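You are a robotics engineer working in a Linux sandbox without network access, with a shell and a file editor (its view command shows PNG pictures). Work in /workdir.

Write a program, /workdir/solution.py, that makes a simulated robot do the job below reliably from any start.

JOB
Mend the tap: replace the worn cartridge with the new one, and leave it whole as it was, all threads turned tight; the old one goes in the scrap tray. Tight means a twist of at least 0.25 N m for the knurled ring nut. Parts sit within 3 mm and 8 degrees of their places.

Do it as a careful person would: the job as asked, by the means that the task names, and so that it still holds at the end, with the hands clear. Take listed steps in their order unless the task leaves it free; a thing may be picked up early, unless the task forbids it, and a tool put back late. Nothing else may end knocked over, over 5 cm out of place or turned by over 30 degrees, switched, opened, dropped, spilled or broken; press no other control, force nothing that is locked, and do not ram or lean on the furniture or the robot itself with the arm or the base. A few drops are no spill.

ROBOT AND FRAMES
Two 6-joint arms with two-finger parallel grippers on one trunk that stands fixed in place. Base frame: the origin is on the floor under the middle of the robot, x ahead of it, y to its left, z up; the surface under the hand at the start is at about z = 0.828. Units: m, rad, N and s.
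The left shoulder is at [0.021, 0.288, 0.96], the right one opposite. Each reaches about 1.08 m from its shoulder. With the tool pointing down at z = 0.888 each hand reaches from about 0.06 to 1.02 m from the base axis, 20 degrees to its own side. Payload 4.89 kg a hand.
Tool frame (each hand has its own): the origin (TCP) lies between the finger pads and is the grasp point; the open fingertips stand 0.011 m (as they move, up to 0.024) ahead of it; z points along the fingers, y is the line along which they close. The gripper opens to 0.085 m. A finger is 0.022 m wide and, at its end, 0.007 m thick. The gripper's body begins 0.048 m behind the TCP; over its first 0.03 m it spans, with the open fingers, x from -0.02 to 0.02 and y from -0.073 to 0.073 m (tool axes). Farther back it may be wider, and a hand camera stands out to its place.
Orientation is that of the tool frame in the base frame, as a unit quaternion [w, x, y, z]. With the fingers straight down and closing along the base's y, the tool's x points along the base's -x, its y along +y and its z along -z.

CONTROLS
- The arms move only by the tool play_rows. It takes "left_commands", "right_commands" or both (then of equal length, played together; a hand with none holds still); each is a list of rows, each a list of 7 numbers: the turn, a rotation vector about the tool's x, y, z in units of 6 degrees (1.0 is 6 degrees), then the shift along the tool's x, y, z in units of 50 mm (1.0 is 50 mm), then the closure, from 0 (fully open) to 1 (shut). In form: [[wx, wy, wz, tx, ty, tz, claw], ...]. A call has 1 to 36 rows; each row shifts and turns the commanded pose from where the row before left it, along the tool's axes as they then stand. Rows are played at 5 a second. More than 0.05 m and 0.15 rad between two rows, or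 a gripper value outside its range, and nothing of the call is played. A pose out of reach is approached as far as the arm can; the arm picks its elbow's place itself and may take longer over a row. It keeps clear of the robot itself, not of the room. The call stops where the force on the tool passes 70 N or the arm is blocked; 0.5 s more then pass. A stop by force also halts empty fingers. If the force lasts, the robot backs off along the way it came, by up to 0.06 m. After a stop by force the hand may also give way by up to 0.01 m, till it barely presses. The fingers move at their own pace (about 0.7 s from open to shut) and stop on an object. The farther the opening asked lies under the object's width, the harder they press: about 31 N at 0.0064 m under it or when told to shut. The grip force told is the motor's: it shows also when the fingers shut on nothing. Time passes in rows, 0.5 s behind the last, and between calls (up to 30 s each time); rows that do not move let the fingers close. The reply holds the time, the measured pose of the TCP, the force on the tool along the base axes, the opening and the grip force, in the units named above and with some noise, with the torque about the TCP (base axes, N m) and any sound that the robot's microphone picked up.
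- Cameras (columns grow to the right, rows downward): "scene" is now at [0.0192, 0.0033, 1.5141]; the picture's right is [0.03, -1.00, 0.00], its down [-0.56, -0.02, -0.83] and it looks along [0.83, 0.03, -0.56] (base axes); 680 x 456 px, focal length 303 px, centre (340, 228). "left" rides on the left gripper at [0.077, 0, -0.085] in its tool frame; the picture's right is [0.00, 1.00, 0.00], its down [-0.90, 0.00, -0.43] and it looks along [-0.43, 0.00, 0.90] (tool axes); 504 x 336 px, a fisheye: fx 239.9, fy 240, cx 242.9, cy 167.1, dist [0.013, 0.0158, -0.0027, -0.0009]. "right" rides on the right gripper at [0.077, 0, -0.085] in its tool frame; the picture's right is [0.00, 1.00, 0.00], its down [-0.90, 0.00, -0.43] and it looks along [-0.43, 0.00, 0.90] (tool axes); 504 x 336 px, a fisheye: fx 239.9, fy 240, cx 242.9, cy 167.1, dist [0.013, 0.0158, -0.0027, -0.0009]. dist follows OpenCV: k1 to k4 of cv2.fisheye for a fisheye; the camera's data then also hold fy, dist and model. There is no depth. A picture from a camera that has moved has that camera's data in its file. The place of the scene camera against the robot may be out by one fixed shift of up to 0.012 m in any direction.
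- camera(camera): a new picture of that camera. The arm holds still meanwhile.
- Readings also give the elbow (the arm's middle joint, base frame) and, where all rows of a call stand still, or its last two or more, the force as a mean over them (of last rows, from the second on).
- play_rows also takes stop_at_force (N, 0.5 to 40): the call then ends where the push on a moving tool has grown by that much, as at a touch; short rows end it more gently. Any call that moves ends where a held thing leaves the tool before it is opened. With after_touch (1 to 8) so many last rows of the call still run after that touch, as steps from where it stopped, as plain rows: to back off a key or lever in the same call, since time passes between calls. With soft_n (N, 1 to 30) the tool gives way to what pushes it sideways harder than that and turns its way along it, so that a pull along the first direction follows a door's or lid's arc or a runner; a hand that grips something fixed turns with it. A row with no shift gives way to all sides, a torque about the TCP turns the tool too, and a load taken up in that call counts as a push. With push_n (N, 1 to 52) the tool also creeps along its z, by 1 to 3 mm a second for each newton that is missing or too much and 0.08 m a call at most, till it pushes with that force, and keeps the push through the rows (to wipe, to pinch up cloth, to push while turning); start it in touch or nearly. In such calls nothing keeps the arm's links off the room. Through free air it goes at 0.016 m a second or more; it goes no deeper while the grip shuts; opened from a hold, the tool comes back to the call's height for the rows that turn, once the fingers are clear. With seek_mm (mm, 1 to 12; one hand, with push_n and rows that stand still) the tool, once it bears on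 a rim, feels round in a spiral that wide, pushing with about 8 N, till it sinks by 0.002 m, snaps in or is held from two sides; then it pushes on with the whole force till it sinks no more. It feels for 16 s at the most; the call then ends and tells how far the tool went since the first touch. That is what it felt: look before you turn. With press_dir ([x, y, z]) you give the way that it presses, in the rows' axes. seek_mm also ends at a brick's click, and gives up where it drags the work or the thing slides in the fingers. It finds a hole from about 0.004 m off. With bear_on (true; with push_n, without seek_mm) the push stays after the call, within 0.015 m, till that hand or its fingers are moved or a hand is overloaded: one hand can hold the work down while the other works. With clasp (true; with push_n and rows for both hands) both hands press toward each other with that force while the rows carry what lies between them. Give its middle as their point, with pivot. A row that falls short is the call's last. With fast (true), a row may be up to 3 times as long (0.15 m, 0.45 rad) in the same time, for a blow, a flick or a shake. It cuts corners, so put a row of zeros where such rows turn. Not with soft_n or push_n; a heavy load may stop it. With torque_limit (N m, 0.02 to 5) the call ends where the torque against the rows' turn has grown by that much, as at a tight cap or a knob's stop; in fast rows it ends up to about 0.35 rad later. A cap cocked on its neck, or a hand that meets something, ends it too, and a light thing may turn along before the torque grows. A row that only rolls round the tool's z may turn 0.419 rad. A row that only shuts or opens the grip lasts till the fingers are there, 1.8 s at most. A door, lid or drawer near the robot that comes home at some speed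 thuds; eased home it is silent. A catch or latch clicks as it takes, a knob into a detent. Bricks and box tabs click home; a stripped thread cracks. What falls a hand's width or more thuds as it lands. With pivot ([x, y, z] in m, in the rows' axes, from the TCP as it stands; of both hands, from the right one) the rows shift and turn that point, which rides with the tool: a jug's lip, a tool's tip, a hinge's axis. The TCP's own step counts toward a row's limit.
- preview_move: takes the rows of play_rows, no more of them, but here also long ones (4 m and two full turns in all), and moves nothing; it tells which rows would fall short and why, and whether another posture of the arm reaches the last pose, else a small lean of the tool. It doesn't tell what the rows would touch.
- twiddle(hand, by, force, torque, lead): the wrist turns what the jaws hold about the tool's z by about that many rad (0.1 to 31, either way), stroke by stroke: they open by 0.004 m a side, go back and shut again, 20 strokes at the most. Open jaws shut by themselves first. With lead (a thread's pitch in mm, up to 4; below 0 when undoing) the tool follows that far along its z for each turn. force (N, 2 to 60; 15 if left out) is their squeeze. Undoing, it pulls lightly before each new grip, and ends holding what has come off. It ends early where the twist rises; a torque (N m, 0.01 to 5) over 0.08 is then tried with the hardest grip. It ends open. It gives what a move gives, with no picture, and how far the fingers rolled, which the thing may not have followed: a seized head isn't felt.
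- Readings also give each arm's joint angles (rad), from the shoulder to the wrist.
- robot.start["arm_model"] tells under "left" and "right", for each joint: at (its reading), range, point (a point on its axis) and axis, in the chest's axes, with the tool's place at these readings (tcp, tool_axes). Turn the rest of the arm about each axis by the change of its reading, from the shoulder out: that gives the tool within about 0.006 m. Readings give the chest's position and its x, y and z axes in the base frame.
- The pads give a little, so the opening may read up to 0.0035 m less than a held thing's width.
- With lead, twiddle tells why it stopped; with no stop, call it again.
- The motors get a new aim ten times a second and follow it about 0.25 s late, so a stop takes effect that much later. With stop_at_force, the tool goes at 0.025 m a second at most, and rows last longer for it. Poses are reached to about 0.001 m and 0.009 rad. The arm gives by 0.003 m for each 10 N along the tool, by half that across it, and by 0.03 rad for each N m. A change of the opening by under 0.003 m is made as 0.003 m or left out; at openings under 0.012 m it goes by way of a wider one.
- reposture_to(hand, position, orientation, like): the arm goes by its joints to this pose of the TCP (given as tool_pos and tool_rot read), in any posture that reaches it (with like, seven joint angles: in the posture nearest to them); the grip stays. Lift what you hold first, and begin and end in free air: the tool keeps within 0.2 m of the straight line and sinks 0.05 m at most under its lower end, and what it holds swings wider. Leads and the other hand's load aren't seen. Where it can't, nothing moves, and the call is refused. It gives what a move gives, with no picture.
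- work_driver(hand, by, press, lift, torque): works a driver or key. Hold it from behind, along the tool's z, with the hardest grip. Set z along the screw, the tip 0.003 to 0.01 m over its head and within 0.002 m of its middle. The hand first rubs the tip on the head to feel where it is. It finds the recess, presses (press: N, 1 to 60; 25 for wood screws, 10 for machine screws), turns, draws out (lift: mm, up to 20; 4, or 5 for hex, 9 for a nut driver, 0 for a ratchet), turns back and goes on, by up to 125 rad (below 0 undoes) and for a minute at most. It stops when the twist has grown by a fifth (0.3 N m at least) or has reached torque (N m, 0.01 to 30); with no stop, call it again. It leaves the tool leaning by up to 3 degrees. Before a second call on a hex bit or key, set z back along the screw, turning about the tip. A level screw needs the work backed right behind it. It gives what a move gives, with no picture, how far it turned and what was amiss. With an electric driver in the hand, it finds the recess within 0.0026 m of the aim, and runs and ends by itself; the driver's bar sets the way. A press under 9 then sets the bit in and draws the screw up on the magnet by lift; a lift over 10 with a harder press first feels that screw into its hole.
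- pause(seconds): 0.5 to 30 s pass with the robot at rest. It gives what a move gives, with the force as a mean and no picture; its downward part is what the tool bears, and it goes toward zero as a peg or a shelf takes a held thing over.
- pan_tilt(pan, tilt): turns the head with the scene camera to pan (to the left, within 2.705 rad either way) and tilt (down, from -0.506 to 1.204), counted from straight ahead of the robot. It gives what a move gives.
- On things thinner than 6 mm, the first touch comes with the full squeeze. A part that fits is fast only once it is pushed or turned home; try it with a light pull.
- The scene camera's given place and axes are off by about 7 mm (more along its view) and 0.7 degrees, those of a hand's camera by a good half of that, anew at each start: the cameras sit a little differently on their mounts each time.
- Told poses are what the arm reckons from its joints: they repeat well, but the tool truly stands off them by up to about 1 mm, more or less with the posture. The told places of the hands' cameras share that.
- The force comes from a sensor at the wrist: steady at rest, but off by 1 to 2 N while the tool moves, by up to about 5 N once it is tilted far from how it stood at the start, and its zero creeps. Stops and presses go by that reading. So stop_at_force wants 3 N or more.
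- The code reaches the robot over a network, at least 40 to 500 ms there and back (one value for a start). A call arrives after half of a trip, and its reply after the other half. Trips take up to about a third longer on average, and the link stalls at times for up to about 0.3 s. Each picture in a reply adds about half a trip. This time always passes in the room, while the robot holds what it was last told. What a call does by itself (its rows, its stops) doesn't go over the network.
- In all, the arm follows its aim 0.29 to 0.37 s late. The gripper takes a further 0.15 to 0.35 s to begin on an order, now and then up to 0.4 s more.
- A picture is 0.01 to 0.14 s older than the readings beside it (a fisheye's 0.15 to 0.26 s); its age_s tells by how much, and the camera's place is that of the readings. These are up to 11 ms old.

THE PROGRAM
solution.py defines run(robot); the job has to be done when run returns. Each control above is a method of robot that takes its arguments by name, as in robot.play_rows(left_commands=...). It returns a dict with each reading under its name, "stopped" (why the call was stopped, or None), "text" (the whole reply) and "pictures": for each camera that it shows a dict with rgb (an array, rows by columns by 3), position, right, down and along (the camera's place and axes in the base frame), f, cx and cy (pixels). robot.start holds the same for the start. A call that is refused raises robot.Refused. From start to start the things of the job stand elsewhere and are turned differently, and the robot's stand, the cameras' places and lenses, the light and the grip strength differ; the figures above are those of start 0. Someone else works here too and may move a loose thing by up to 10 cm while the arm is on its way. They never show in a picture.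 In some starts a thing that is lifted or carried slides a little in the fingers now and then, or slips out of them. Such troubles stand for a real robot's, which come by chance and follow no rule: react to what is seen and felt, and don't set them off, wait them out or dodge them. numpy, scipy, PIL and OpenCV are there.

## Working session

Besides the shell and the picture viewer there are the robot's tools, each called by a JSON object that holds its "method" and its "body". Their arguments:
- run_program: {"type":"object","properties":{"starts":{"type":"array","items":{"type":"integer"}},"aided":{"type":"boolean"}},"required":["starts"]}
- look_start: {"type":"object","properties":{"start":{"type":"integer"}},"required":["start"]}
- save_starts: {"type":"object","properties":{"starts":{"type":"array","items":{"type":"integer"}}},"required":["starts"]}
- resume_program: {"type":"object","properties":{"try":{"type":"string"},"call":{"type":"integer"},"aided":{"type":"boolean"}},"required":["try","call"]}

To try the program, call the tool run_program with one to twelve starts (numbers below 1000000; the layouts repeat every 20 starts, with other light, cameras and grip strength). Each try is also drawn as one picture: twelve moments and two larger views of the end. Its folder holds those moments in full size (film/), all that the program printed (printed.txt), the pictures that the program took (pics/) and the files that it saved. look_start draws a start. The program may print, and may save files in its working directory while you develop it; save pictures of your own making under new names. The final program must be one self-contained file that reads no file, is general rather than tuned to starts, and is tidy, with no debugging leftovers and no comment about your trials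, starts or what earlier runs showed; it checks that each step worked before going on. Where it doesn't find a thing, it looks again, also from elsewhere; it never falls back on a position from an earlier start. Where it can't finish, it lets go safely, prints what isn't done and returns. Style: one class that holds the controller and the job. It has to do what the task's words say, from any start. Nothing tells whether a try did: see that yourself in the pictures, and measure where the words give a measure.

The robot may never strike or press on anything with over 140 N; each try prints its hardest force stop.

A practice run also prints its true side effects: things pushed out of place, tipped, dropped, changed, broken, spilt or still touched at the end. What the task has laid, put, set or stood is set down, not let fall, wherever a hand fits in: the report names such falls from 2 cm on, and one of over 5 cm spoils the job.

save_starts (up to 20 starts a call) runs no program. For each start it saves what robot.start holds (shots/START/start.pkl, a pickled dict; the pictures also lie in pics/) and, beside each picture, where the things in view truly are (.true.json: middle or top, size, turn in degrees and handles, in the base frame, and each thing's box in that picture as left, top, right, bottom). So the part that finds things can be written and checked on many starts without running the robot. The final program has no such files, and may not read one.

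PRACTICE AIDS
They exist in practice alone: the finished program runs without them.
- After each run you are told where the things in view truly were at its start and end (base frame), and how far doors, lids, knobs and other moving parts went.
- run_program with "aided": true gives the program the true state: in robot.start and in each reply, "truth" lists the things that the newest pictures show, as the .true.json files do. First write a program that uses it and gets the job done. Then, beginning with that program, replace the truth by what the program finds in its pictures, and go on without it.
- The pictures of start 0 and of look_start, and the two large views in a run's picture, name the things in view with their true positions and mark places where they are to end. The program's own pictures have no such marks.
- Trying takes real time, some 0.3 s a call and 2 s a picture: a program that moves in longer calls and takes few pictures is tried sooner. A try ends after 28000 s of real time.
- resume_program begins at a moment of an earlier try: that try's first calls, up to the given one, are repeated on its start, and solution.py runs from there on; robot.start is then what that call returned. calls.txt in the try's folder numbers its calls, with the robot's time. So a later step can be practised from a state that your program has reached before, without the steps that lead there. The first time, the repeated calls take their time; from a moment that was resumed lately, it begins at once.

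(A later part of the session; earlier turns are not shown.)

```bash
cd /workdir; cat src/20_shapes.py src/30_vision.py src/40_arm.py
```

```text
# ---------------------------------------------------------------------------------------------- shapes

def bevelled(profile, bevel):
    """The profile with its corners rounded, but for those on the axis."""
    points = []
    for before, corner, after in zip(np.roll(profile, 1, 0), profile, np.roll(profile, -1, 0)):
        back, on = bevel * unit(before - corner), bevel * unit(after - corner)
        points += [corner + back, corner + 0.3 * (back + on), corner + on] if bevel and corner[0] else [corner]
    return np.array(points)


def solid(profile, bevel=0.0, core=(0, 0), at=(0, 0), slope=0.0, paint=None):
    """A profile of (radius, height) points in mm, swept round a rectangle of half sizes `core` that lies at `at`.

    The profile runs anticlockwise. With no core the solid is a turned part; with one it is a rounded block or a
    tray. A slope shears it upward along -x. Its edge samples hold a point, the edge's direction and the normals of
    the two faces that meet there.
    """
    profile, core, centre = bevelled(np.array(profile), bevel) * MM, np.array(core) * MM, np.array([*at, 0]) * MM
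    step = TURN / 48
    angles = (np.arange(48) + 0.5) * step
    arc = np.c_[np.cos(angles), np.sin(angles)]
    outline = [np.c_[np.sign(arc) * core, arc]]
    for axis in (0, 1):
        for along in np.arange(MM - core[axis], core[axis], 2 * MM):
            outline += [np.roll([[along, side * core[1 - axis]], [0, side]], axis, 1).reshape(1, 4) for side in (-1, 1)]
    outline = np.vstack(outline)
    foot, out = np.pad(outline[:, :2], ((0, 0), (0, 1))) + centre, np.pad(outline[:, 2:], ((0, 0), (0, 1)))
    round_about = np.cross(UP, out)
    runs = np.roll(profile, -1, 0) - profile
    samples = []
    for k, (radius, height) in enumerate(profile):
        before, after = unit(runs[k - 1]), unit(runs[k])
        face = after[1] * out - after[0] * UP
        if radius > 0:
            samples.append(np.stack([foot + radius * out + height * UP, round_about,
                                     before[1] * out - before[0] * UP, face], 1))
        length = np.linalg.norm(runs[k])
        for along in np.arange(MM / 2, length, 1.5 * MM) if 2 * radius + runs[k][0] > 0 and after[1] else []:
            r, z = profile[k] + along * after
            lean = after[1] * round_about * step / 2
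            samples.append(np.stack([foot + r * out + z * UP, after[0] * out + after[1] * UP,
                                     face - lean, face + lean], 1)[:48])

    samples = np.concatenate(samples)
    samples[:, :2, 2] -= slope * samples[:, :2, 0]
    samples[:, 2:, 0] += slope * samples[:, 2:, 2]

    cell = MM / 4
    bottom = profile[:, 1].min() - 2 * cell
    cells = np.round((profile - [0, bottom]) / cell).astype(np.int32)
    section = cv2.fillPoly(np.zeros(cells.max(0)[::-1] + 3, np.uint8), [cells], 1)

    def contains(points):
        beyond = np.maximum(np.abs(points[..., :2] - centre[:2]) - core, 0)
        row = np.clip((points[..., 2] + slope * points[..., 0] - bottom) / cell + 0.5, 0, len(section) - 1)
        column = np.minimum(np.hypot(beyond[..., 0], beyond[..., 1]) / cell + 0.5, section.shape[1] - 1)
        return section[row.astype(int), column.astype(int)] > 0

    low, high = samples[:, 0].min(0), samples[:, 0].max(0)
    cloud = np.random.default_rng(0).uniform(low, high, (600, 3))
    return SimpleNamespace(samples=samples, contains=contains, low=low, high=high, paint=paint,
                           cloud=cloud[contains(cloud)][:40])


def drum(radius, bottom, top, **options):
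    return solid([(0, bottom), (radius, bottom), (radius, top), (0, top)], **options)


def block(x, y, z, corner=0.5, **options):
    """A block over these ranges in mm, with its upright edges rounded."""
    return drum(corner, *z, core=(np.ptp(x) / 2 - corner, np.ptp(y) / 2 - corner), at=(np.mean(x), np.mean(y)),
                **options)


def tray(size, height, corner, draft, paint):
    return [solid([(0, 0), (corner - draft, 0), (corner, height), (corner - 1, height), (corner - 4, 4), (0, 4)],
                  core=np.array(size) / 2 - corner, paint=paint)]


def cartridge(body, neck, stem):
    return [drum(17.5, 3, 37.3, bevel=0.4, paint=body), drum(11.8, 37.3, 52.2, bevel=0.5, paint=neck),
            block((-4, 4), (-4, 4), (52.6, 72.3), paint=stem),
            block((-20.5, -17), (-2.4, 2.4), (29.3, 37.3), paint="red")]


# Each shape stands on z = 0 with its axis along z. The spout, the lever's handle and the lug point along -x.
SHAPES = {
    "tap": [block((-97.4, 46), (-80.2, 80.2), (0, 9.8), paint="grey"),
            block((-40.2, 40.2), (-40.2, 40.2), (10, 27.4), corner=3.8, paint="black"),
            *[drum(3.9, 27.4, 32.3, at=(x, y)) for x in (-31.3, 31.3) for y in (-31.3, 31.3)],
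            drum(31.4, 28, 34.3), drum(28.1, 34, 120.6, bevel=1.2),
            block((-104.6, -20), (-15.9, 15.9), (83, 98.5), corner=4, bevel=1.5)],
    "socket": [solid([(18, 0), (21.2, 0), (21.2, 15.2), (18, 15.2)], paint="brass")],
    "lever": [drum(20.2, 0, 29.5, bevel=2.6),
              block((-85.4, -18), (-8.8, 8.8), (18.5, 24.4), corner=2, bevel=1, slope=0.114),
              drum(2, 28.7, 29.1, at=(-8.2, -4)), drum(2, 28.7, 29.1, at=(-8.2, 4))],
    "dome": [solid([(26, 0.5), (28.5, 0.5), (28.5, 21.5), (27.4, 25.1), (25.3, 28.6), (22.6, 30.9), (18, 31.8),
                    (13.6, 31.8), (13.6, 22), (26, 20)])],
    "nut": [solid([(22, -0.5), (24.6, -0.5), (24.6, 16.5), (12.2, 16.5), (12.2, 12), (22, 12)], bevel=1.2,
                  paint="brass")],
    "new cartridge": cartridge("blue", "grey", "brass"),
    "worn cartridge": cartridge(None, None, "green"),
    "parts tray": tray((200, 260), 11.5, 13, 0.3, "grey"),
    "scrap tray": tray((118.5, 138.8), 29.6, 11, 2, "red"),
}
HULLS = {name: np.vstack([part.samples[::5, 0] for part in shape]) for name, shape in SHAPES.items()}

# Hue (degrees), its tolerance and the least saturation of each paint.
HUES = {"red": (356, 12, 0.5), "brass": (46, 10, 0.45), "green": (88, 32, 0.25), "blue": (223, 18, 0.5)}



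def grounded(name, turned, place):
    """The pose in which a thing that is turned like this rests on a floor, with its middle over the place."""
    points = carry(turned, HULLS[name])
    return shifted(turned, place - np.r_[(points.min(0) + points.max(0))[:2] / 2, points[:, 2].min()])

# ---------------------------------------------------------------------------------------------- vision

def finger_reach(opening):
    """How far the fingertips stand ahead of the TCP at this opening."""
    return np.interp(opening, [0.0, 0.024, 0.049, 0.056, 0.07, 0.085], [0.0243, 0.024, 0.0215, 0.0205, 0.0168, 0.011])


def gripper(opening):
    """The room that the fingers and their links take up, as a shape in the tool frame."""
    def contains(points):
        behind = finger_reach(opening) - points[..., 2]
        side = np.abs(points[..., 1]) - opening / 2
        links = np.maximum(behind - 0.03, 0)
        return ((behind > -0.0007) & (np.abs(points[..., 0]) < 0.012 + np.minimum(links, 0.008))
                & (side > -0.0007) & (side < 0.009 + 2 * links))
    return [SimpleNamespace(contains=contains, low=np.array([-0.02, -0.1, -0.08]), high=np.array([0.02, 0.1, 0.025]))]


def make_view(picture, mount, blockers=()):
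    """A picture with its lens and its pose, corrected by how the camera sits on its mount."""
    told = pose(picture["position"])
    told[:3, :3] = Rotation.from_matrix(np.c_[picture["right"], picture["down"], picture["along"]]).as_matrix()
    rgb = np.asarray(picture["rgb"], np.float32)
    return SimpleNamespace(told=told, pose=told @ mount, image=cv2.GaussianBlur(rgb, (0, 0), 0.7), maps={},
                           focal=np.array([picture["f"], picture.get("fy", picture["f"])]),
                           centre=np.array([picture["cx"], picture["cy"]]), dist=picture.get("dist"),
                           blockers=list(blockers))


def project(view, points):
    seen = (points - view.pose[:3, 3]) @ view.pose[:3, :3]
    if view.dist is None:
        scale = 1 / np.maximum(seen[..., 2], MM)
    else:
        off_axis = np.hypot(seen[..., 0], seen[..., 1]) + 1e-9
        angle = np.arctan2(off_axis, seen[..., 2])
        scale = angle * np.polyval([*view.dist[3::-1], 1], angle ** 2) / off_axis
    return view.centre + view.focal * seen[..., :2] * scale[..., None]


def read(image, pixels):
    """The image's values at a table of pixel positions; zero outside it."""
    return cv2.remap(image, pixels.astype(np.float32), None, cv2.INTER_LINEAR)


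def feature_map(view, kind, blur):
    """Per pixel, how well it matches a paint, or (for "edge") the doubled angle of the edge that runs there."""
    if (kind, blur) not in view.maps:
        if blur:
            result = cv2.GaussianBlur(feature_map(view, kind, 0), (0, 0), blur) * (1 + blur / 3 if kind == "edge" else 1)
        elif kind == "edge":
            gx, gy = (cv2.Sobel(view.image, cv2.CV_32F, *order, scale=1 / 8) for order in ((1, 0), (0, 1)))
            xx, yy, xy = (gx * gx).sum(2), (gy * gy).sum(2), (gx * gy).sum(2)
            result = np.dstack([xx - yy, 2 * xy]) / (xx + yy + 50)[..., None]
        else:
            hue, saturation, value = cv2.split(cv2.cvtColor(view.image / 255, cv2.COLOR_RGB2HSV))
            if kind == "grey":
                margin = np.minimum((0.33 - saturation) / 0.1, (value - 0.1) / 0.08)
            elif kind == "black":
                margin = (0.25 - value) / 0.1
            else:
                middle, tolerance, least = HUES[kind]
                margin = np.minimum((tolerance - np.abs(wrap(hue - middle, 360))) / 5, (saturation - least) / 0.15)
                margin = np.minimum(margin, (value - 0.08) / 0.05)
            result = np.clip(margin + 0.5, 0, 1)
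        view.maps[kind, blur] = result.astype(np.float32)
    return view.maps[kind, blur]


def blank(view, points):
    """Take the edges out of the piece of the picture that these points cover."""
    edges = feature_map(view, "edge", 0)
    border = cv2.convexHull(np.clip(project(view, points), -999, 1999).astype(np.int32))
    cv2.fillConvexPoly(edges, border, (0, 0))
    cv2.polylines(edges, [border], True, (0, 0), 5)
    view.maps = {("edge", 0): edges}


def in_sight(view, points, bodies):
    """Which points lie in the picture with none of the (shape, pose) bodies before them."""
    pixels = project(view, points)
    clear = np.all((pixels > 4) & (pixels < np.array(view.image.shape[1::-1]) - 5), 1)
    for shape, where in [*bodies, *view.blockers]:
        start = carry(inverse(where), points)
        ray = unit(carry(inverse(where), view.pose[:3, 3]) - start) + 1e-9
        for part in shape:
            walls = (np.array([part.low, part.high])[:, None] - start) / ray
            enter, leave = np.maximum(walls.min(0).max(1), 1.2 * MM), walls.max(0).min(1)
            test = clear & (enter < leave)
            if test.any():
                way = np.linspace(enter[test], leave[test], 16)[..., None]
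                clear[test] = ~part.contains(start[test] + way * ray[test]).any(0)
    return clear


def outline(view, bodies, spacing=3):
    """Points on the visible edges of (shape, pose) bodies, `spacing` pixels apart, and the edges' directions."""
    found = []
    for shape, where in bodies:
        samples = np.concatenate([part.samples for part in shape])
        facing = np.einsum("nkc,nc->nk", samples[:, 2:], carry(inverse(where), view.pose[:3, 3]) - samples[:, 0]) > 0
        crease = np.einsum("nc,nc->n", samples[:, 2], samples[:, 3]) < 0.75
        samples = samples[(facing[:, 0] != facing[:, 1]) | (crease & facing[:, 0])] @ where[:3, :3].T
        samples[:, 0] += where[:3, 3]
        found.append(samples)
    found = np.concatenate(found)
    found = found[in_sight(view, found[:, 0] + 0.4 * MM * unit(found[:, 2] + found[:, 3]), bodies)]
    _, kept = np.unique(np.floor(project(view, found[:, 0]) / spacing) @ [1, 1000], return_index=True)
    return found[kept, 0], found[kept, 1]


def painted(view, bodies):
    """For each painted solid of the bodies: its paint and points that the view should show in that paint."""
    result = []
    for shape, where in bodies:
        for part in shape:
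            if part.paint:
                others = [([other for other in its if other is not part], at) for its, at in bodies]
                points = carry(where, part.cloud)
                points = points[in_sight(view, points, [body for body in others if body[0]])]
                if len(points) >= 6:
                    result.append((part.paint, points[:20]))
    return result


def edge_normals(view, points, directions):
    along = unit(project(view, points + 1e-4 * directions) - project(view, points))
    return np.stack([-along[..., 1], along[..., 0]], -1)


def match(view, bodies, shifts=np.zeros((1, 3)), blur=0, spacing=3):
    """How well the bodies agree with the picture, from 0 to about 1, at each of these shifts from their poses."""
    points, directions = outline(view, bodies, spacing)
    if len(points) * spacing < 40:
        return np.zeros(len(shifts))
    nx, ny = edge_normals(view, points, directions).T
    field = read(feature_map(view, "edge", blur), project(view, points + shifts[:, None]))
    score = np.mean(field[..., 0] * (nx * nx - ny * ny) + field[..., 1] * 2 * nx * ny, 1)
    paints = [read(feature_map(view, paint, blur / 2), project(view, spots + shifts[:, None])).mean(1)
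              for paint, spots in painted(view, bodies)]
    return score * (0.4 + 0.6 * np.mean(paints, 0)) if paints else score


def edge_offsets(view, pixels, normals, reach):
    """How far along each normal the picture's likeliest edge lies, and a weight that tells how clear it is."""
    steps = np.arange(-reach - 1.5, reach + 1.6, 0.5)
    line = pixels[:, None] + steps[:, None] * normals[:, None]
    profile = sum(read(view.image, line + side * normals[:, None, ::-1] * [1, -1]) for side in (-1, 0, 1)) / 3
    slope = np.linalg.norm(profile[:, 2:] - profile[:, :-2], axis=2)
    low, mid, high, steps = slope[:, :-2], slope[:, 1:-1], slope[:, 2:], steps[2:-2]
    clearness = (mid >= low) * (mid > high) * mid ** 2 / (mid ** 2 + 100)
    best = np.argmax(clearness * np.exp(-(steps / reach) ** 2), 1)
    low, mid, high, clearness = (table[np.arange(len(best)), best] for table in (low, mid, high, clearness))
    return steps[best] + 0.25 * (high - low) / np.maximum(2 * mid - low - high, 1e-6) * (clearness > 0), clearness


def fit(views, groups, mount_freedom=0.0, reaches=(4, 3, 2, 2, 1.5, 1.5)):
    """Move each group's pose, and the camera's mount if that is free, till the edges lie on those in the views.

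    A group has bodies (shape, pose within the group), a pose, and a freedom: the matrix whose columns are the
    shifts and turns (base axes) that the pose may take, each as long as it is uncertain.
    """
    count = 6 * len(groups) + 6
    total = np.zeros(count)
    mount_freedom = np.eye(6) * mount_freedom
    for reach in reaches:
        tables, offsets, weights = [], [], []
        for view in views:
            for k, group in enumerate(groups):
                points, directions = outline(view, placed(group))
                if len(points) == 0:
                    continue
                pixels, normals = project(view, points), edge_normals(view, points, directions)
                slope = np.stack([np.sum((project(view, points + 1e-5 * axis) - pixels) * normals, 1) / 1e-5
                                  for axis in np.eye(3)], 1)
                table = np.zeros((len(points), count))
                table[:, 6 * k:6 * k + 6] = np.c_[slope, np.cross(points - group.pose[:3, 3], slope)] @ group.freedom
                table[:, -6:] = -np.c_[slope @ view.pose[:3, :3],
                                       np.cross(points - view.pose[:3, 3], slope) @ view.pose[:3, :3]] @ mount_freedom
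                offset, weight = edge_offsets(view, pixels, normals, reach)
                tables.append(table), offsets.append(offset), weights.append(weight)
        if not tables:
            return
        table, offset, weight = np.vstack(tables), np.concatenate(offsets), np.concatenate(weights)
        step = np.zeros(count)
        for _ in range(5):
            trust = weight / (1 + ((offset - table @ step) / (0.35 * reach)) ** 2)
            step = np.linalg.solve(table.T @ (table * trust[:, None]) + np.eye(count), table.T @ (trust * offset) - total)
        total += step
        for group, part in zip(groups, step.reshape(-1, 6)):
            change = group.freedom @ part
            group.pose = pose(group.pose[:3, 3] + change[:3], change[3:]) @ shifted(group.pose, -group.pose[:3, 3])
        change = mount_freedom @ step[-6:]
        for view in views:
            view.pose = view.pose @ pose(change[:3], change[3:])


def placed(group):
    return [(shape, group.pose @ within) for shape, within in group.bodies]


def make_group(bodies, where, freedom):
    return SimpleNamespace(bodies=bodies, pose=where, freedom=np.eye(6) * freedom)


def search(view, bodies, guesses, radius, freedom):
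    """The best match of the bodies within a level radius of the (pose, yaw span) guesses, and its pose."""
    size = max(np.linalg.norm(carry(within, part.samples[:, 0])[:, :2], axis=1).max()
               for shape, within in bodies for part in shape)
    pixel = np.linalg.norm(guesses[0][0][:3, 3] - view.pose[:3, 3]) / view.focal[0]
    step = min(np.clip(size / 7, 2 * pixel, 5 * pixel), max(radius / 2, 2 * pixel))
    turn, tile = 1.3 * step / size, 120 * pixel
    tiles = [shift for shift in grid(max(radius - tile / 2, 0), tile) if np.linalg.norm(shift) < radius + tile / 2]
    trials = [(shifted(spun(where, angle), shift), span) for where, span in guesses for shift in tiles
              for angle in turn * np.arange(-round(span / turn), round(span / turn) + 1)]
    shifts = grid(min(radius, tile / 2), step)
    for keep in (10, 5, 2):
        scored = []
        for where, span in trials:
            scores = match(view, placed(make_group(bodies, where, 0)), shifts, round(step / pixel) * 0.6, 4)
            scored.append((scores.max(), shifted(where, shifts[scores.argmax()]), span))
        scored = sorted(scored, key=lambda entry: -entry[0])[:keep]
        if step < 2.5 * pixel and keep < 10:
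            break
        step, turn = max(step / 2, pixel), turn / 2
        shifts = grid(2 * step, step)
        trials = [(spun(where, angle), span) for _, where, span in scored for angle in ((-turn, 0, turn) if span else (0,))]
    groups = [make_group(bodies, where, freedom) for _, where, _ in scored[:2]]
    for group in groups:
        fit([view], [group])
    return max(((match(view, placed(group))[0], group.pose) for group in groups), key=lambda entry: entry[0])



def locate(views, shape, trials, shifts):
    """The best match in all views of a shape that is free to lie anyhow near the trial poses, and its pose."""
    def agreement(where, *options):
        return np.mean([match(view, [(shape, where)], *options) for view in views], 0)

    scored = []
    for where in trials:
        scores = agreement(where, shifts, 3, 6)
        scored.append((scores.max(), shifted(where, shifts[scores.argmax()])))
    groups = [make_group([(shape, np.eye(4))], where, [0.005] * 3 + [0.1] * 3)
              for _, where in sorted(scored, key=lambda entry: -entry[0])[:10]]
    for group in groups:
        fit(views, [group], reaches=(8, 6, 5, 4, 3, 2, 2, 1.5))
    return max(((agreement(group.pose)[0], group.pose) for group in groups), key=lambda entry: entry[0])

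# ---------------------------------------------------------------------------------------------- arm

def arm_pose(model, joints):
    """The tool's pose in the chest's axes at these joint angles, and its Jacobian."""
    total, axes, points = np.eye(4), [], []
    for angle, at, point, axis in zip(joints, model["at"], np.array(model["point"]), np.array(model["axis"])):
        axes.append(total[:3, :3] @ axis)
        points.append(carry(total, point))
        turn = pose(turn=axis * (angle - at))
        total = total @ shifted(turn, point - carry(turn, point))
    tool = pose(model["tcp"])
    tool[:3, :3] = Rotation.from_matrix(np.transpose(model["tool_axes"])).as_matrix()
    tool = total @ tool
    return tool, np.c_[np.cross(axes, tool[:3, 3] - points), axes].T


def arm_joints(model, target, joints):
    """Joint angles near the given ones that put the tool at the target (chest's axes), and what is left over."""
    joints = np.array(joints, float)
    for _ in range(25):
        tool, jacobian = arm_pose(model, joints)
        error = np.r_[target[:3, 3] - tool[:3, 3], rotation_vector(target @ inverse(tool))]
        if np.linalg.norm(error) < 1e-4:
            break
        step = jacobian.T @ np.linalg.solve(jacobian @ jacobian.T + 1e-4 * np.eye(6), error)
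        joints += step / max(1, np.abs(step[:6]).max() / 0.4)
        joints[3] = max(joints[3], 0.05)
    return joints, np.linalg.norm(error)


def hand_points(opening):
    """Points all over the fingers, their links, the gripper's body, the camera and the wrist, in the tool frame."""
    reach, half = finger_reach(opening), opening / 2
    side = np.vstack([lattice((-0.011, half, reach - 0.035), (0.011, half + 0.008, reach), 0.005),
                      lattice((-0.018, half, reach - 0.05), (0.018, half + 0.02, reach - 0.035), 0.009),
                      lattice((-0.02, 0.02, -0.078), (0.02, min(half + 0.04, 0.073), reach - 0.05), 0.012)])
    return np.vstack([side, side * [1, -1, 1], lattice((-0.04, -0.045, -0.16), (0.04, 0.045, -0.078), 0.015),
                      lattice((0.04, -0.025, -0.115), (0.097, 0.025, -0.07), 0.012),
                      lattice((-0.06, -0.06, -0.31), (0.06, 0.06, -0.17), 0.02)])
```

```bash
cd /workdir; sed -n 1,420p src/50_job.py
```

```text
# ---------------------------------------------------------------------------------------------- the job

BENCH = 0.828
TRAVEL = BENCH + 0.224      # a TCP height at which the hand and its load pass over the tap
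OVERVIEW = BENCH + 0.31
WORKPLACE = pose((0.62, 0, BENCH))
FULL_OPENING = 0.085
FLOORS = {"tap": 0.01, "parts tray": 0.004, "scrap tray": 0.004}
ANY_TURN = np.array([0, 1, -1, 2, -2, 3, -3, 4, -4, 5, -5, 6]) * TURN / 12

# seat: the height of the part's foot over the tap's. rests: the most that it stays over its seat when put on right.
# width, grip: the opening that holds it upright, and the TCP's height over its foot then. keyed: the turns against it
# at which it can be gripped, where its yaw matters. girth, waist: the opening that holds it lying, and how far from
# its foot. settles: the tilt at which it is let go when it has been lying.
PARTS = {
    "lever": SimpleNamespace(seat=0.153, rests=0.007, width=0.0415, grip=0.025, keyed=(0, np.pi),
                             girth=0.0415, waist=0.013, settles=0.52, tray="parts tray"),
    "dome": SimpleNamespace(seat=0.120, rests=0.008, width=0.056, grip=0.024, keyed=(),
                            girth=0.056, waist=0.012, settles=0.52, tray="parts tray"),
    "nut": SimpleNamespace(seat=0.125, rests=0.0075, width=0.049, grip=0.0235, keyed=(),
                           girth=0.049, waist=0.0085, settles=0.6, tray="parts tray"),
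    "new cartridge": SimpleNamespace(seat=0.100, rests=0.0025, width=0.012, grip=0.0775, keyed=ANY_TURN[[0, 5, 6, 11]],
                                     girth=0.035, waist=0.02, settles=0.1, tray="parts tray"),
    "worn cartridge": SimpleNamespace(seat=0.100, rests=0.0025, width=0.023, grip=0.0655, keyed=(),
                                      girth=0.035, waist=0.02, settles=np.pi / 2, tray="scrap tray"),
}
THREAD_PITCH, THREAD_TURNS, STROKE = 0.0015, 3.1, 5.18
TIGHT = 0.42                # N m, with a margin over what the job asks for

# How far a fit may move a pose: shifts along and turns about x, y and z.
ON_BENCH = np.array([0.02, 0.02, 0, 0, 0, 0.2])
ROUGHLY = np.array([0.02, 0.02, 0.008, 0, 0, 0.2])
IN_FINGERS = np.array([0.00005, 0.0002, 0.001, 0.002, 0.002, 0.01])
MOUNT = np.array([0.004, 0.004, 0.004, 0.007, 0.007, 0.007])
SEEN, CLEAR = 0.3, 0.5      # the least match that counts as seeing a thing, and one that leaves no doubt


class TapRepair:
    """Holds what is known about the hands and the things, and does the job. A failed check raises RuntimeError."""

    def __init__(self, robot):
        self.robot = robot
        self.readings = robot.start
        self.left, self.right = (
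            SimpleNamespace(side=side, model=robot.start["arm_model"][side], opening=FULL_OPENING, mount=None,
                            holds=None, grip=None, width=None, stance=None, rest=tool_down((0.4, y, BENCH + 0.37)))
            for side, y in (("left", 0.42), ("right", -0.48)))
        self.places = {}                                            # poses of the things that stand by themselves
        self.stack = ["worn cartridge", "nut", "dome", "lever"]     # what is fitted to the tap
        self.strayed = set()                                        # parts that have to be looked for
        self.engaged = THREAD_TURNS * TURN                          # how far the nut is turned onto its thread
        self.sounds = []
        self.setbacks = 0

    def run(self):
        steps = [("find the tap and the trays", self.survey),
                 ("take off the lever", lambda: self.put_away(self.left, "lever")),
                 ("take off the dome", lambda: self.put_away(self.left, "dome")),
                 ("take off the ring nut", lambda: self.put_away(self.left, "nut")),
                 ("put the worn cartridge in the scrap tray", self.scrap),
                 ("put in the new cartridge", self.put_in_cartridge),
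                 ("screw the ring nut tight", self.screw_on),
                 ("press on the dome", lambda: self.press_on("dome")),
                 ("press on the lever", lambda: self.press_on("lever")),
                 ("check the scrap tray", self.check_scrap)]
        while steps and self.attempt(*steps[0]):
            steps.pop(0)
        for hand in (self.left, self.right):
            self.attempt(f"clear the {hand.side} hand", lambda: self.travel(hand, hand.rest))
        print("Not done: " + "; ".join(text for text, _ in steps) if steps else "The tap is mended.")

    def attempt(self, text, step):
        """Do a step. Where one of its checks fails, free the hands and take it up again from how things then stand."""
        for self.setbacks in range(10):
            try:
                for hand in (self.left, self.right):
                    self.back_off(hand)
                    if hand.holds:
                        self.put_down(hand)
                step()
                return True
            except (RuntimeError, self.robot.Refused) as trouble:
                print(f"Trouble while trying to {text}: {trouble}")
        return False

    # ------------------------------------------------------------------------------------------ moving

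    def tool(self, hand):
        w, x, y, z = self.readings[hand.side + "_tool_rot"]
        return pose(self.readings[hand.side + "_tool_pos"], Rotation.from_quat([x, y, z, w]).as_rotvec())

    def width(self, hand):
        return self.readings[hand.side + "_gripper_width"]

    def twist(self, hand):
        return self.readings[hand.side + "_ft_torque"][2]

    def chest(self):
        return pose(self.readings["chest position"], rotation_vector(np.transpose(self.readings["chest axes"])))

    def joints(self, hand, target):
        """The joint angles that put the tool at the target, or None where the arm has no room for that."""
        joints, error = arm_joints(hand.model, inverse(self.chest()) @ target, hand.model["at"])
        joints[6] = wrap(joints[6])
        low, high = np.transpose(hand.model["range"])
        margin = np.array([0.05, 0.05, 0, 0.15, 0.05, 0.05, 0.04])
        free = np.all((joints >= low + margin) & (joints <= high - margin)) and np.sin(joints[5]) > 0.2
        return joints if free and error < 1e-3 else None

    def within_reach(self, hand, target):
        """The target, drawn toward the shoulder and turned off the wrist's stop as far as need be."""
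        inward = unit((carry(self.chest(), np.array(hand.model["point"][0])) - target[:3, 3]) * [1, 1, 0])
        for pull in np.linspace(0, 0.7, 15) ** 2:
            for turn in (0, 0.3):
                if self.joints(hand, spun(shifted(target, pull * inward), turn)) is not None:
                    return spun(shifted(target, pull * inward), turn)
        raise RuntimeError(f"the {hand.side} hand cannot get near its aim")

    def over(self, hand, where, height, yaw=0.0, pitch=0.0):
        return self.within_reach(hand, tool_down((*where[:2, 3], height), yaw, pitch))

    def raised(self, hand, target, height=TRAVEL):
        return self.within_reach(hand, shifted(target, max(height - target[2, 3], 0) * UP))

    def wrist_middle(self, hand):
        """The tool yaw over the tap at which the wrist is in the middle of its range."""
        tool = self.over(hand, self.places["tap"], TRAVEL)
        return yaw_of(tool) - self.joints(hand, tool)[6] * np.sign(hand.model["axis"][6][2])

    def play(self, hand, rows, **options):
        """Play rows of (turn, shift) at the hand's opening. Returns why they were stopped, if they were."""
        claw = 1 - hand.opening / FULL_OPENING
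        rows = [[*map(float, row / np.repeat([np.radians(6), 0.05], 3)), float(claw)] for row in rows]
        for first in range(0, len(rows), 36):
            self.readings = self.robot.play_rows(**{hand.side + "_commands": rows[first:first + 36]}, **options)
            self.sounds.append(str(self.readings.get("heard")))
            if hand.holds and self.width(hand) < max(hand.width - 0.005, 0.002):
                self.note_slip(hand)
            if self.readings["stopped"]:
                break
        return self.readings["stopped"]

    def note_slip(self, hand):
        """The fingers have closed further: the part is gone, or they have caught it higher up."""
        self.readings = self.robot.pause(seconds=2)
        if self.width(hand) < 0.002:
            raise RuntimeError(f"the {self.let_go(hand)} slipped out of the fingers")
        hand.width = self.width(hand)
        hand.grip = inverse(self.tool(hand)) @ shifted(self.tool(hand) @ hand.grip, -0.015 * UP)
        raise RuntimeError(f"the {hand.holds} slid in the fingers")

    def wait(self, hand, rows=2, **options):
        return self.play(hand, np.zeros((rows, 6)), **options)

    def set_opening(self, hand, opening):
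        hand.opening = min(opening, FULL_OPENING)
        self.wait(hand, 1)

    def move(self, hand, target, speed=0.2, **options):
        """Go straight to the target, turning the way that the wrist allows. Returns the reason of a stop."""
        start, chest = self.tool(hand), self.chest()
        first, _ = arm_joints(hand.model, inverse(chest) @ start, self.readings[hand.side + "_joint angles"])
        last = self.joints(hand, target)
        way, turn = target[:3, 3] - start[:3, 3], rotation_vector(inverse(start) @ target)
        short = np.linalg.norm(way) < 0.08 and np.linalg.norm(turn) < 0.04
        if last is None and not short:
            raise RuntimeError(f"the {hand.side} hand cannot reach its aim")

        def turned(part):
            return start @ pose(turn=part * turn) if short else chest @ arm_pose(
                hand.model, first + part * (last - first))[0]

        rate = 12 * max(angle_between(turned(part), turned(part + 1 / 12)) for part in np.arange(12) / 12)
        count = int(max(np.linalg.norm(way) / (speed / 5), rate / 0.145)) + 1
        rows, aim = [], start
        for part in np.arange(1, count + 1) / count:
            ahead = turned(part)
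            ahead[:3, 3] = start[:3, 3] + part * way
            if np.linalg.norm(ahead[:3, 3] - aim[:3, 3]) < 0.12 * MM:   # the arm ignores shorter shifts
                ahead[:3, 3] = aim[:3, 3]
            step = inverse(aim) @ ahead
            rows.append(np.r_[rotation_vector(step), step[:3, 3]])
            aim = ahead
        return self.play(hand, rows, **options)

    def go(self, hand, target, within=0.004, **options):
        """Move to the target through free air, and see that the tool got there."""
        options.setdefault("speed", 0.1 if hand.holds else 0.2)
        for _ in range(3):
            stopped = self.move(hand, target, **options)
            off = max(np.linalg.norm(target[:3, 3] - self.tool(hand)[:3, 3]),
                      0.08 * angle_between(target, self.tool(hand)))
            if off < within or (stopped and "stop_at_force" not in options):
                break
        if off > 0.005:
            raise RuntimeError(f"the {hand.side} hand fell short of its aim")

    def touch(self, hand, depth, force):
        """Lower the tool slowly by up to this depth. Tells whether it met this force on the way."""
        return bool(self.move(hand, shifted(self.tool(hand), -depth * UP), speed=0.012, stop_at_force=force))

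    def travel(self, hand, target):
        """Go to the target over the top of everything, with the other hand out of the way."""
        other = self.right if hand is self.left else self.left
        if distance(self.tool(other), other.rest) > 0.02:
            self.go(other, self.raised(other, self.tool(other), other.rest[2, 3] - 0.1))
            self.go(other, other.rest)
        start = self.tool(hand)
        if distance(start, target) > 0.025 or angle_between(start, target) > 0.3:
            for waypoint in (start, target):
                if waypoint[2, 3] < TRAVEL - 0.004:
                    self.go(hand, self.raised(hand, waypoint))
        self.go(hand, target)

    def back_off(self, hand):
        """Free the hand of whatever it was doing: up from the work, with its load if that comes along."""
        if not hand.holds and hand.opening == 0:
            self.set_opening(hand, self.width(hand) + 0.016)
        rise = min(TRAVEL - 0.01 - self.tool(hand)[2, 3], 0.055)
        if rise > 0.005 and self.move(hand, shifted(self.tool(hand), rise * UP), stop_at_force=18) and hand.holds:
            self.release(hand)
            self.back_off(hand)

    # ------------------------------------------------------------------------------------------ looking

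    def bodies(self, name):
        if name != "tap":
            return [(SHAPES[name], np.eye(4))]
        return [(SHAPES["tap"], np.eye(4)), (SHAPES["socket"], pose(0.12 * UP)),
                *[(SHAPES[part], pose(PARTS[part].seat * UP)) for part in self.stack]]

    def tap_bodies(self):
        return placed(make_group(self.bodies("tap"), self.places["tap"], 0))

    def seat(self, name):
        return self.places["tap"] @ pose(PARTS[name].seat * UP)

    def place_of(self, name):
        return self.seat(name) if name in self.stack else self.places[name]

    def standing(self, but):
        """The parts that are known to stand by themselves, but for one."""
        return [name for name in PARTS if name in self.places and name not in self.strayed and name != but]

    def floor_under(self, where, margin=0.0):
        """The tray or stand that is under a pose by this margin, if any, and the point under it on what is there."""
        for name in (name for name in FLOORS if name in self.places):
            local, base = carry(inverse(self.places[name]), where[:3, 3])[:2], SHAPES[name][0]
            if np.all((local > base.low[:2] + margin) & (local < base.high[:2] - margin)):
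                return name, np.r_[where[:2, 3], BENCH + FLOORS[name]]
        return None, np.r_[where[:2, 3], BENCH]

    def look(self, hand):
        """A view from the hand's camera. How the hand holds its load is measured anew in it."""
        self.wait(hand)
        picture = self.robot.camera(camera=hand.side)["pictures"][hand.side]
        view = make_view(picture, np.eye(4) if hand.mount is None else hand.mount,
                         [(gripper(self.width(hand)), self.tool(hand))])
        if hand.holds:
            self.measure_grip(hand, view)
            view.blockers.append((SHAPES[hand.holds], self.tool(hand) @ hand.grip))
        return view

    def measure_grip(self, hand, view):
        """Fit the held part to the view; it may have sunk between the pads, and the lever may have swung there."""
        tool, shape = self.tool(hand), SHAPES[hand.holds]
        held, pinch, slides = tool @ hand.grip, tool @ pose((0, 0, 0.015)), np.outer(np.arange(-1, 10) * -0.0015, UP)
        trials = [(0.1, held)]
        for swing in (0, -0.1, 0.1) if hand.holds == "lever" else (0,):
            where = pinch @ pose(turn=(0, swing, 0)) @ inverse(pinch) @ held
            trials.append((0, shifted(where, slides[match(view, [(shape, where)], slides, 1.2).argmax()])))
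        results = []
        for bonus, where in trials:
            freedom = np.kron(np.eye(2), tool[:3, :3])
            freedom[:3, 3:] = np.cross(tool[:3, :3].T, where[:3, 3] - pinch[:3, 3]).T
            group = make_group(self.bodies(hand.holds), where, 0)
            group.freedom = freedom * IN_FINGERS
            if not len(PARTS[hand.holds].keyed):
                group.freedom[3:] -= np.outer(where[:3, 2], where[:3, 2] @ group.freedom[3:])
            fit([view], [group])
            results.append((match(view, placed(group))[0] + bonus, group.pose))
        score, where = max(results, key=lambda entry: entry[0])
        if score > SEEN:
            hand.grip = inverse(tool) @ where

    def measure(self, view, name, freedom=ON_BENCH, radius=0.012):
        """Fit a thing to the view where it is thought to be, or else near by. Tells whether it is there."""
        keyed = name not in PARTS or len(PARTS[name].keyed) > 0
        bodies, freedom = self.bodies(name), freedom * [1, 1, 1, 1, 1, keyed]
        score, where = search(view, bodies, [(self.places[name], 0.1 * keyed)], radius, freedom)
        if score < CLEAR:
            further, there = search(view, bodies, [(self.places[name], 0.6 * keyed)], 0.11, freedom)
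            if further > score + 0.1 and all(distance(there, self.places[part]) > 0.03 for part in self.standing(name)):
                score, where = further, there
        if name == "new cartridge" and score > 0.7 * SEEN:
            where = self.turn_to_lug(view, where)
            score = match(view, [(SHAPES[name], where)])[0]
        if score > SEEN:
            self.places[name] = where
        return score > SEEN

    def turn_to_lug(self, view, where):
        """The cartridge's pose turned to where its red lug shows, or turned well on where none shows."""
        shape = SHAPES["new cartridge"]
        turns = [where @ upright((0, 0, 0), angle) for angle in np.arange(90) * TURN / 90]
        spots = np.array([carry(turned, shape[-1].cloud) for turned in turns])
        red = read(feature_map(view, "red", 0.7), project(view, spots)).mean(1)
        if red.max() < 0.3:
            return turns[35]
        group = make_group([(shape, np.eye(4))], turns[red.argmax()], ON_BENCH)
        fit([view], [group])
        return group.pose

    def spot(self, view, name, around, radius):
        """Search a view for the tap or a tray. Tells whether it is there."""
        guess = pose((*around[:2, 3], BENCH)), np.pi if name == "tap" else np.pi / 2
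        score, where = search(view, self.bodies(name), [guess], radius, ROUGHLY)
        if score > 0.85 * SEEN:
            self.places[name] = shifted(where, (BENCH - where[2, 3]) * UP)
        return score > 0.85 * SEEN

    def sighting(self, view, name, around, ruled_out):
        """Where in a view a part most likely stands or lies, leaving out what is known to be something else."""
        view.blockers += self.tap_bodies()
        for part in self.standing(name):
            if match(view, [(SHAPES[part], self.places[part])], blur=1.2)[0] > 0.7 * SEEN:
                blank(view, carry(self.places[part], HULLS[part]))
        for where in ruled_out:
            blank(view, carry(where, HULLS[name]))
        side, floor = (1.44 if name == "lever" else np.pi / 2), np.r_[around[:2, 3], BENCH + 0.004]
        stances = [(pose(), np.pi * (name == "lever")), (pose(turn=(np.pi / 2, 0, 0)) @ upright(floor, side), np.pi)]
        if name == "lever":
            stances.append((pose(turn=(-np.pi / 2, 0, 0)) @ upright(floor, -side), np.pi))
        if "cartridge" not in name:
            stances.append((pose(turn=(np.pi, 0, 0)), stances[0][1]))
        return max((search(view, self.bodies(name), [(grounded(name, turned, floor), span)], 0.15, ROUGHLY)
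                    for turned, span in stances), key=lambda entry: entry[0])

    def inspect(self, hand, name, where):
        """Look at a place from three sides. Tells whether the part is there, and notes how it stands or lies."""
        points = carry(where, HULLS[name])
        middle = pose((points.min(0) + points.max(0)) / 2)
        self.set_opening(hand, FULL_OPENING)
        views, obstacles = [], self.obstacles(name)
        for side in (-2.1, 0, 2.1):
            tools = [tool_down(middle[:3, 3], side + turn + 0.5 * self.setbacks, 0.3) @ pose((0, 0, -back))
                     for back in (0.085, 0.13, 0.2) for turn in ANY_TURN[:3]]
            self.travel(hand, self.choose(hand, tools, FULL_OPENING, obstacles, 0.025))
            views.append(self.look(hand))
            views[-1].blockers += self.tap_bodies() + [(SHAPES[part], self.places[part]) for part in self.standing(name)]
        on_tap = distance(middle, self.places["tap"]) < 0.05 and middle[2, 3] > BENCH + 0.09
        floor = self.seat(name)[:3, 3] if on_tap else self.floor_under(middle)[1]
        score, where = locate(views, SHAPES[name], self.postures(name, floor, on_tap),
                              lattice((-0.015, -0.015, 0), (0.015, 0.015, 0.05 if on_tap else 0.02), 0.005))
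        if score > 1.2 * SEEN:
            floor = self.floor_under(where)[1]
            level = tilt_of(where) < 0.1 and abs(where[2, 3] - floor[2]) < 0.003
            self.places[name] = upright(floor, yaw_of(where)) if level else where
            self.strayed.discard(name)
        return score > 1.2 * SEEN

    @staticmethod
    def postures(name, floor, on_tap):
        """Poses that cover the ways in which a part can be turned at a point of a floor or of the tap's axis."""
        yaws = np.arange(24) * TURN / 24
        rolls = np.arange(-7 if name == "lever" else 0, 9) * np.pi / 8
        turns = [upright((0, 0, 0), yaw) @ pose(turn=(roll, 0, 0)) for yaw in yaws for roll in rolls]
        return [shifted(turned, floor) if on_tap and tilt_of(turned) < 0.5 else grounded(name, turned, floor)
                for turned in turns]

    def find(self, hand, name):
        """Look for a thing from above where it was last known, and then from further and further off."""
        around, ruled_out = self.places.get(name, WORKPLACE), []
        if name in PARTS and name in self.places:
            on_tap = distance(around, self.places["tap"]) < 0.025
            below = self.seat(name)[:3, 3] + 0.01 * UP if on_tap else self.floor_under(around)[1]
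            if self.inspect(hand, name, upright(below, yaw_of(around))):
                return
        for shift in sorted(grid(0.6, 0.2), key=np.linalg.norm):
            middle = shifted(around, shift)
            if abs(middle[0, 3] - WORKPLACE[0, 3]) < 0.25 and abs(middle[1, 3]) < 0.6:
                self.travel(hand, self.over(hand, middle, OVERVIEW))
                view = self.look(hand)
                if name not in PARTS and self.spot(view, name, middle, 0.15):
                    return
                for _ in range(2 * (name in PARTS)):
                    score, where = self.sighting(view, name, middle, ruled_out)
                    if score > 0.85 * SEEN and self.inspect(hand, name, where):
                        return
                    ruled_out.append(where)
        raise RuntimeError(f"the {name} is not to be seen")

    def approach(self, hand, name, hover, **options):
        """Go to hover() and measure the thing from there, until it is seen where it was expected."""
        for _ in range(6):
            if name not in self.places:
                self.find(hand, name)
            expected = self.places[name]
            self.travel(hand, hover())
            view = self.look(hand)
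            if self.measure(view, name, **options):
                if distance(expected, self.places[name]) < 0.008 and angle_between(expected, self.places[name]) < 0.25:
                    return view
            elif name in PARTS:
                break
            else:
                self.find(hand, name)
        if name in PARTS:
            self.strayed.add(name)
        raise RuntimeError(f"the {name} is not where it was")

    def calibrate(self, hand, tray):
        """Find how the hand's camera sits on its mount, from views of the tap and a tray from all sides."""
        def view_of(name, height):
            return self.approach(hand, name, lambda: self.over(hand, self.places[name], height),
                                 freedom=ROUGHLY, radius=0.05)

        views = [view_of("tap", OVERVIEW)]
        middle = self.wrist_middle(hand)
```

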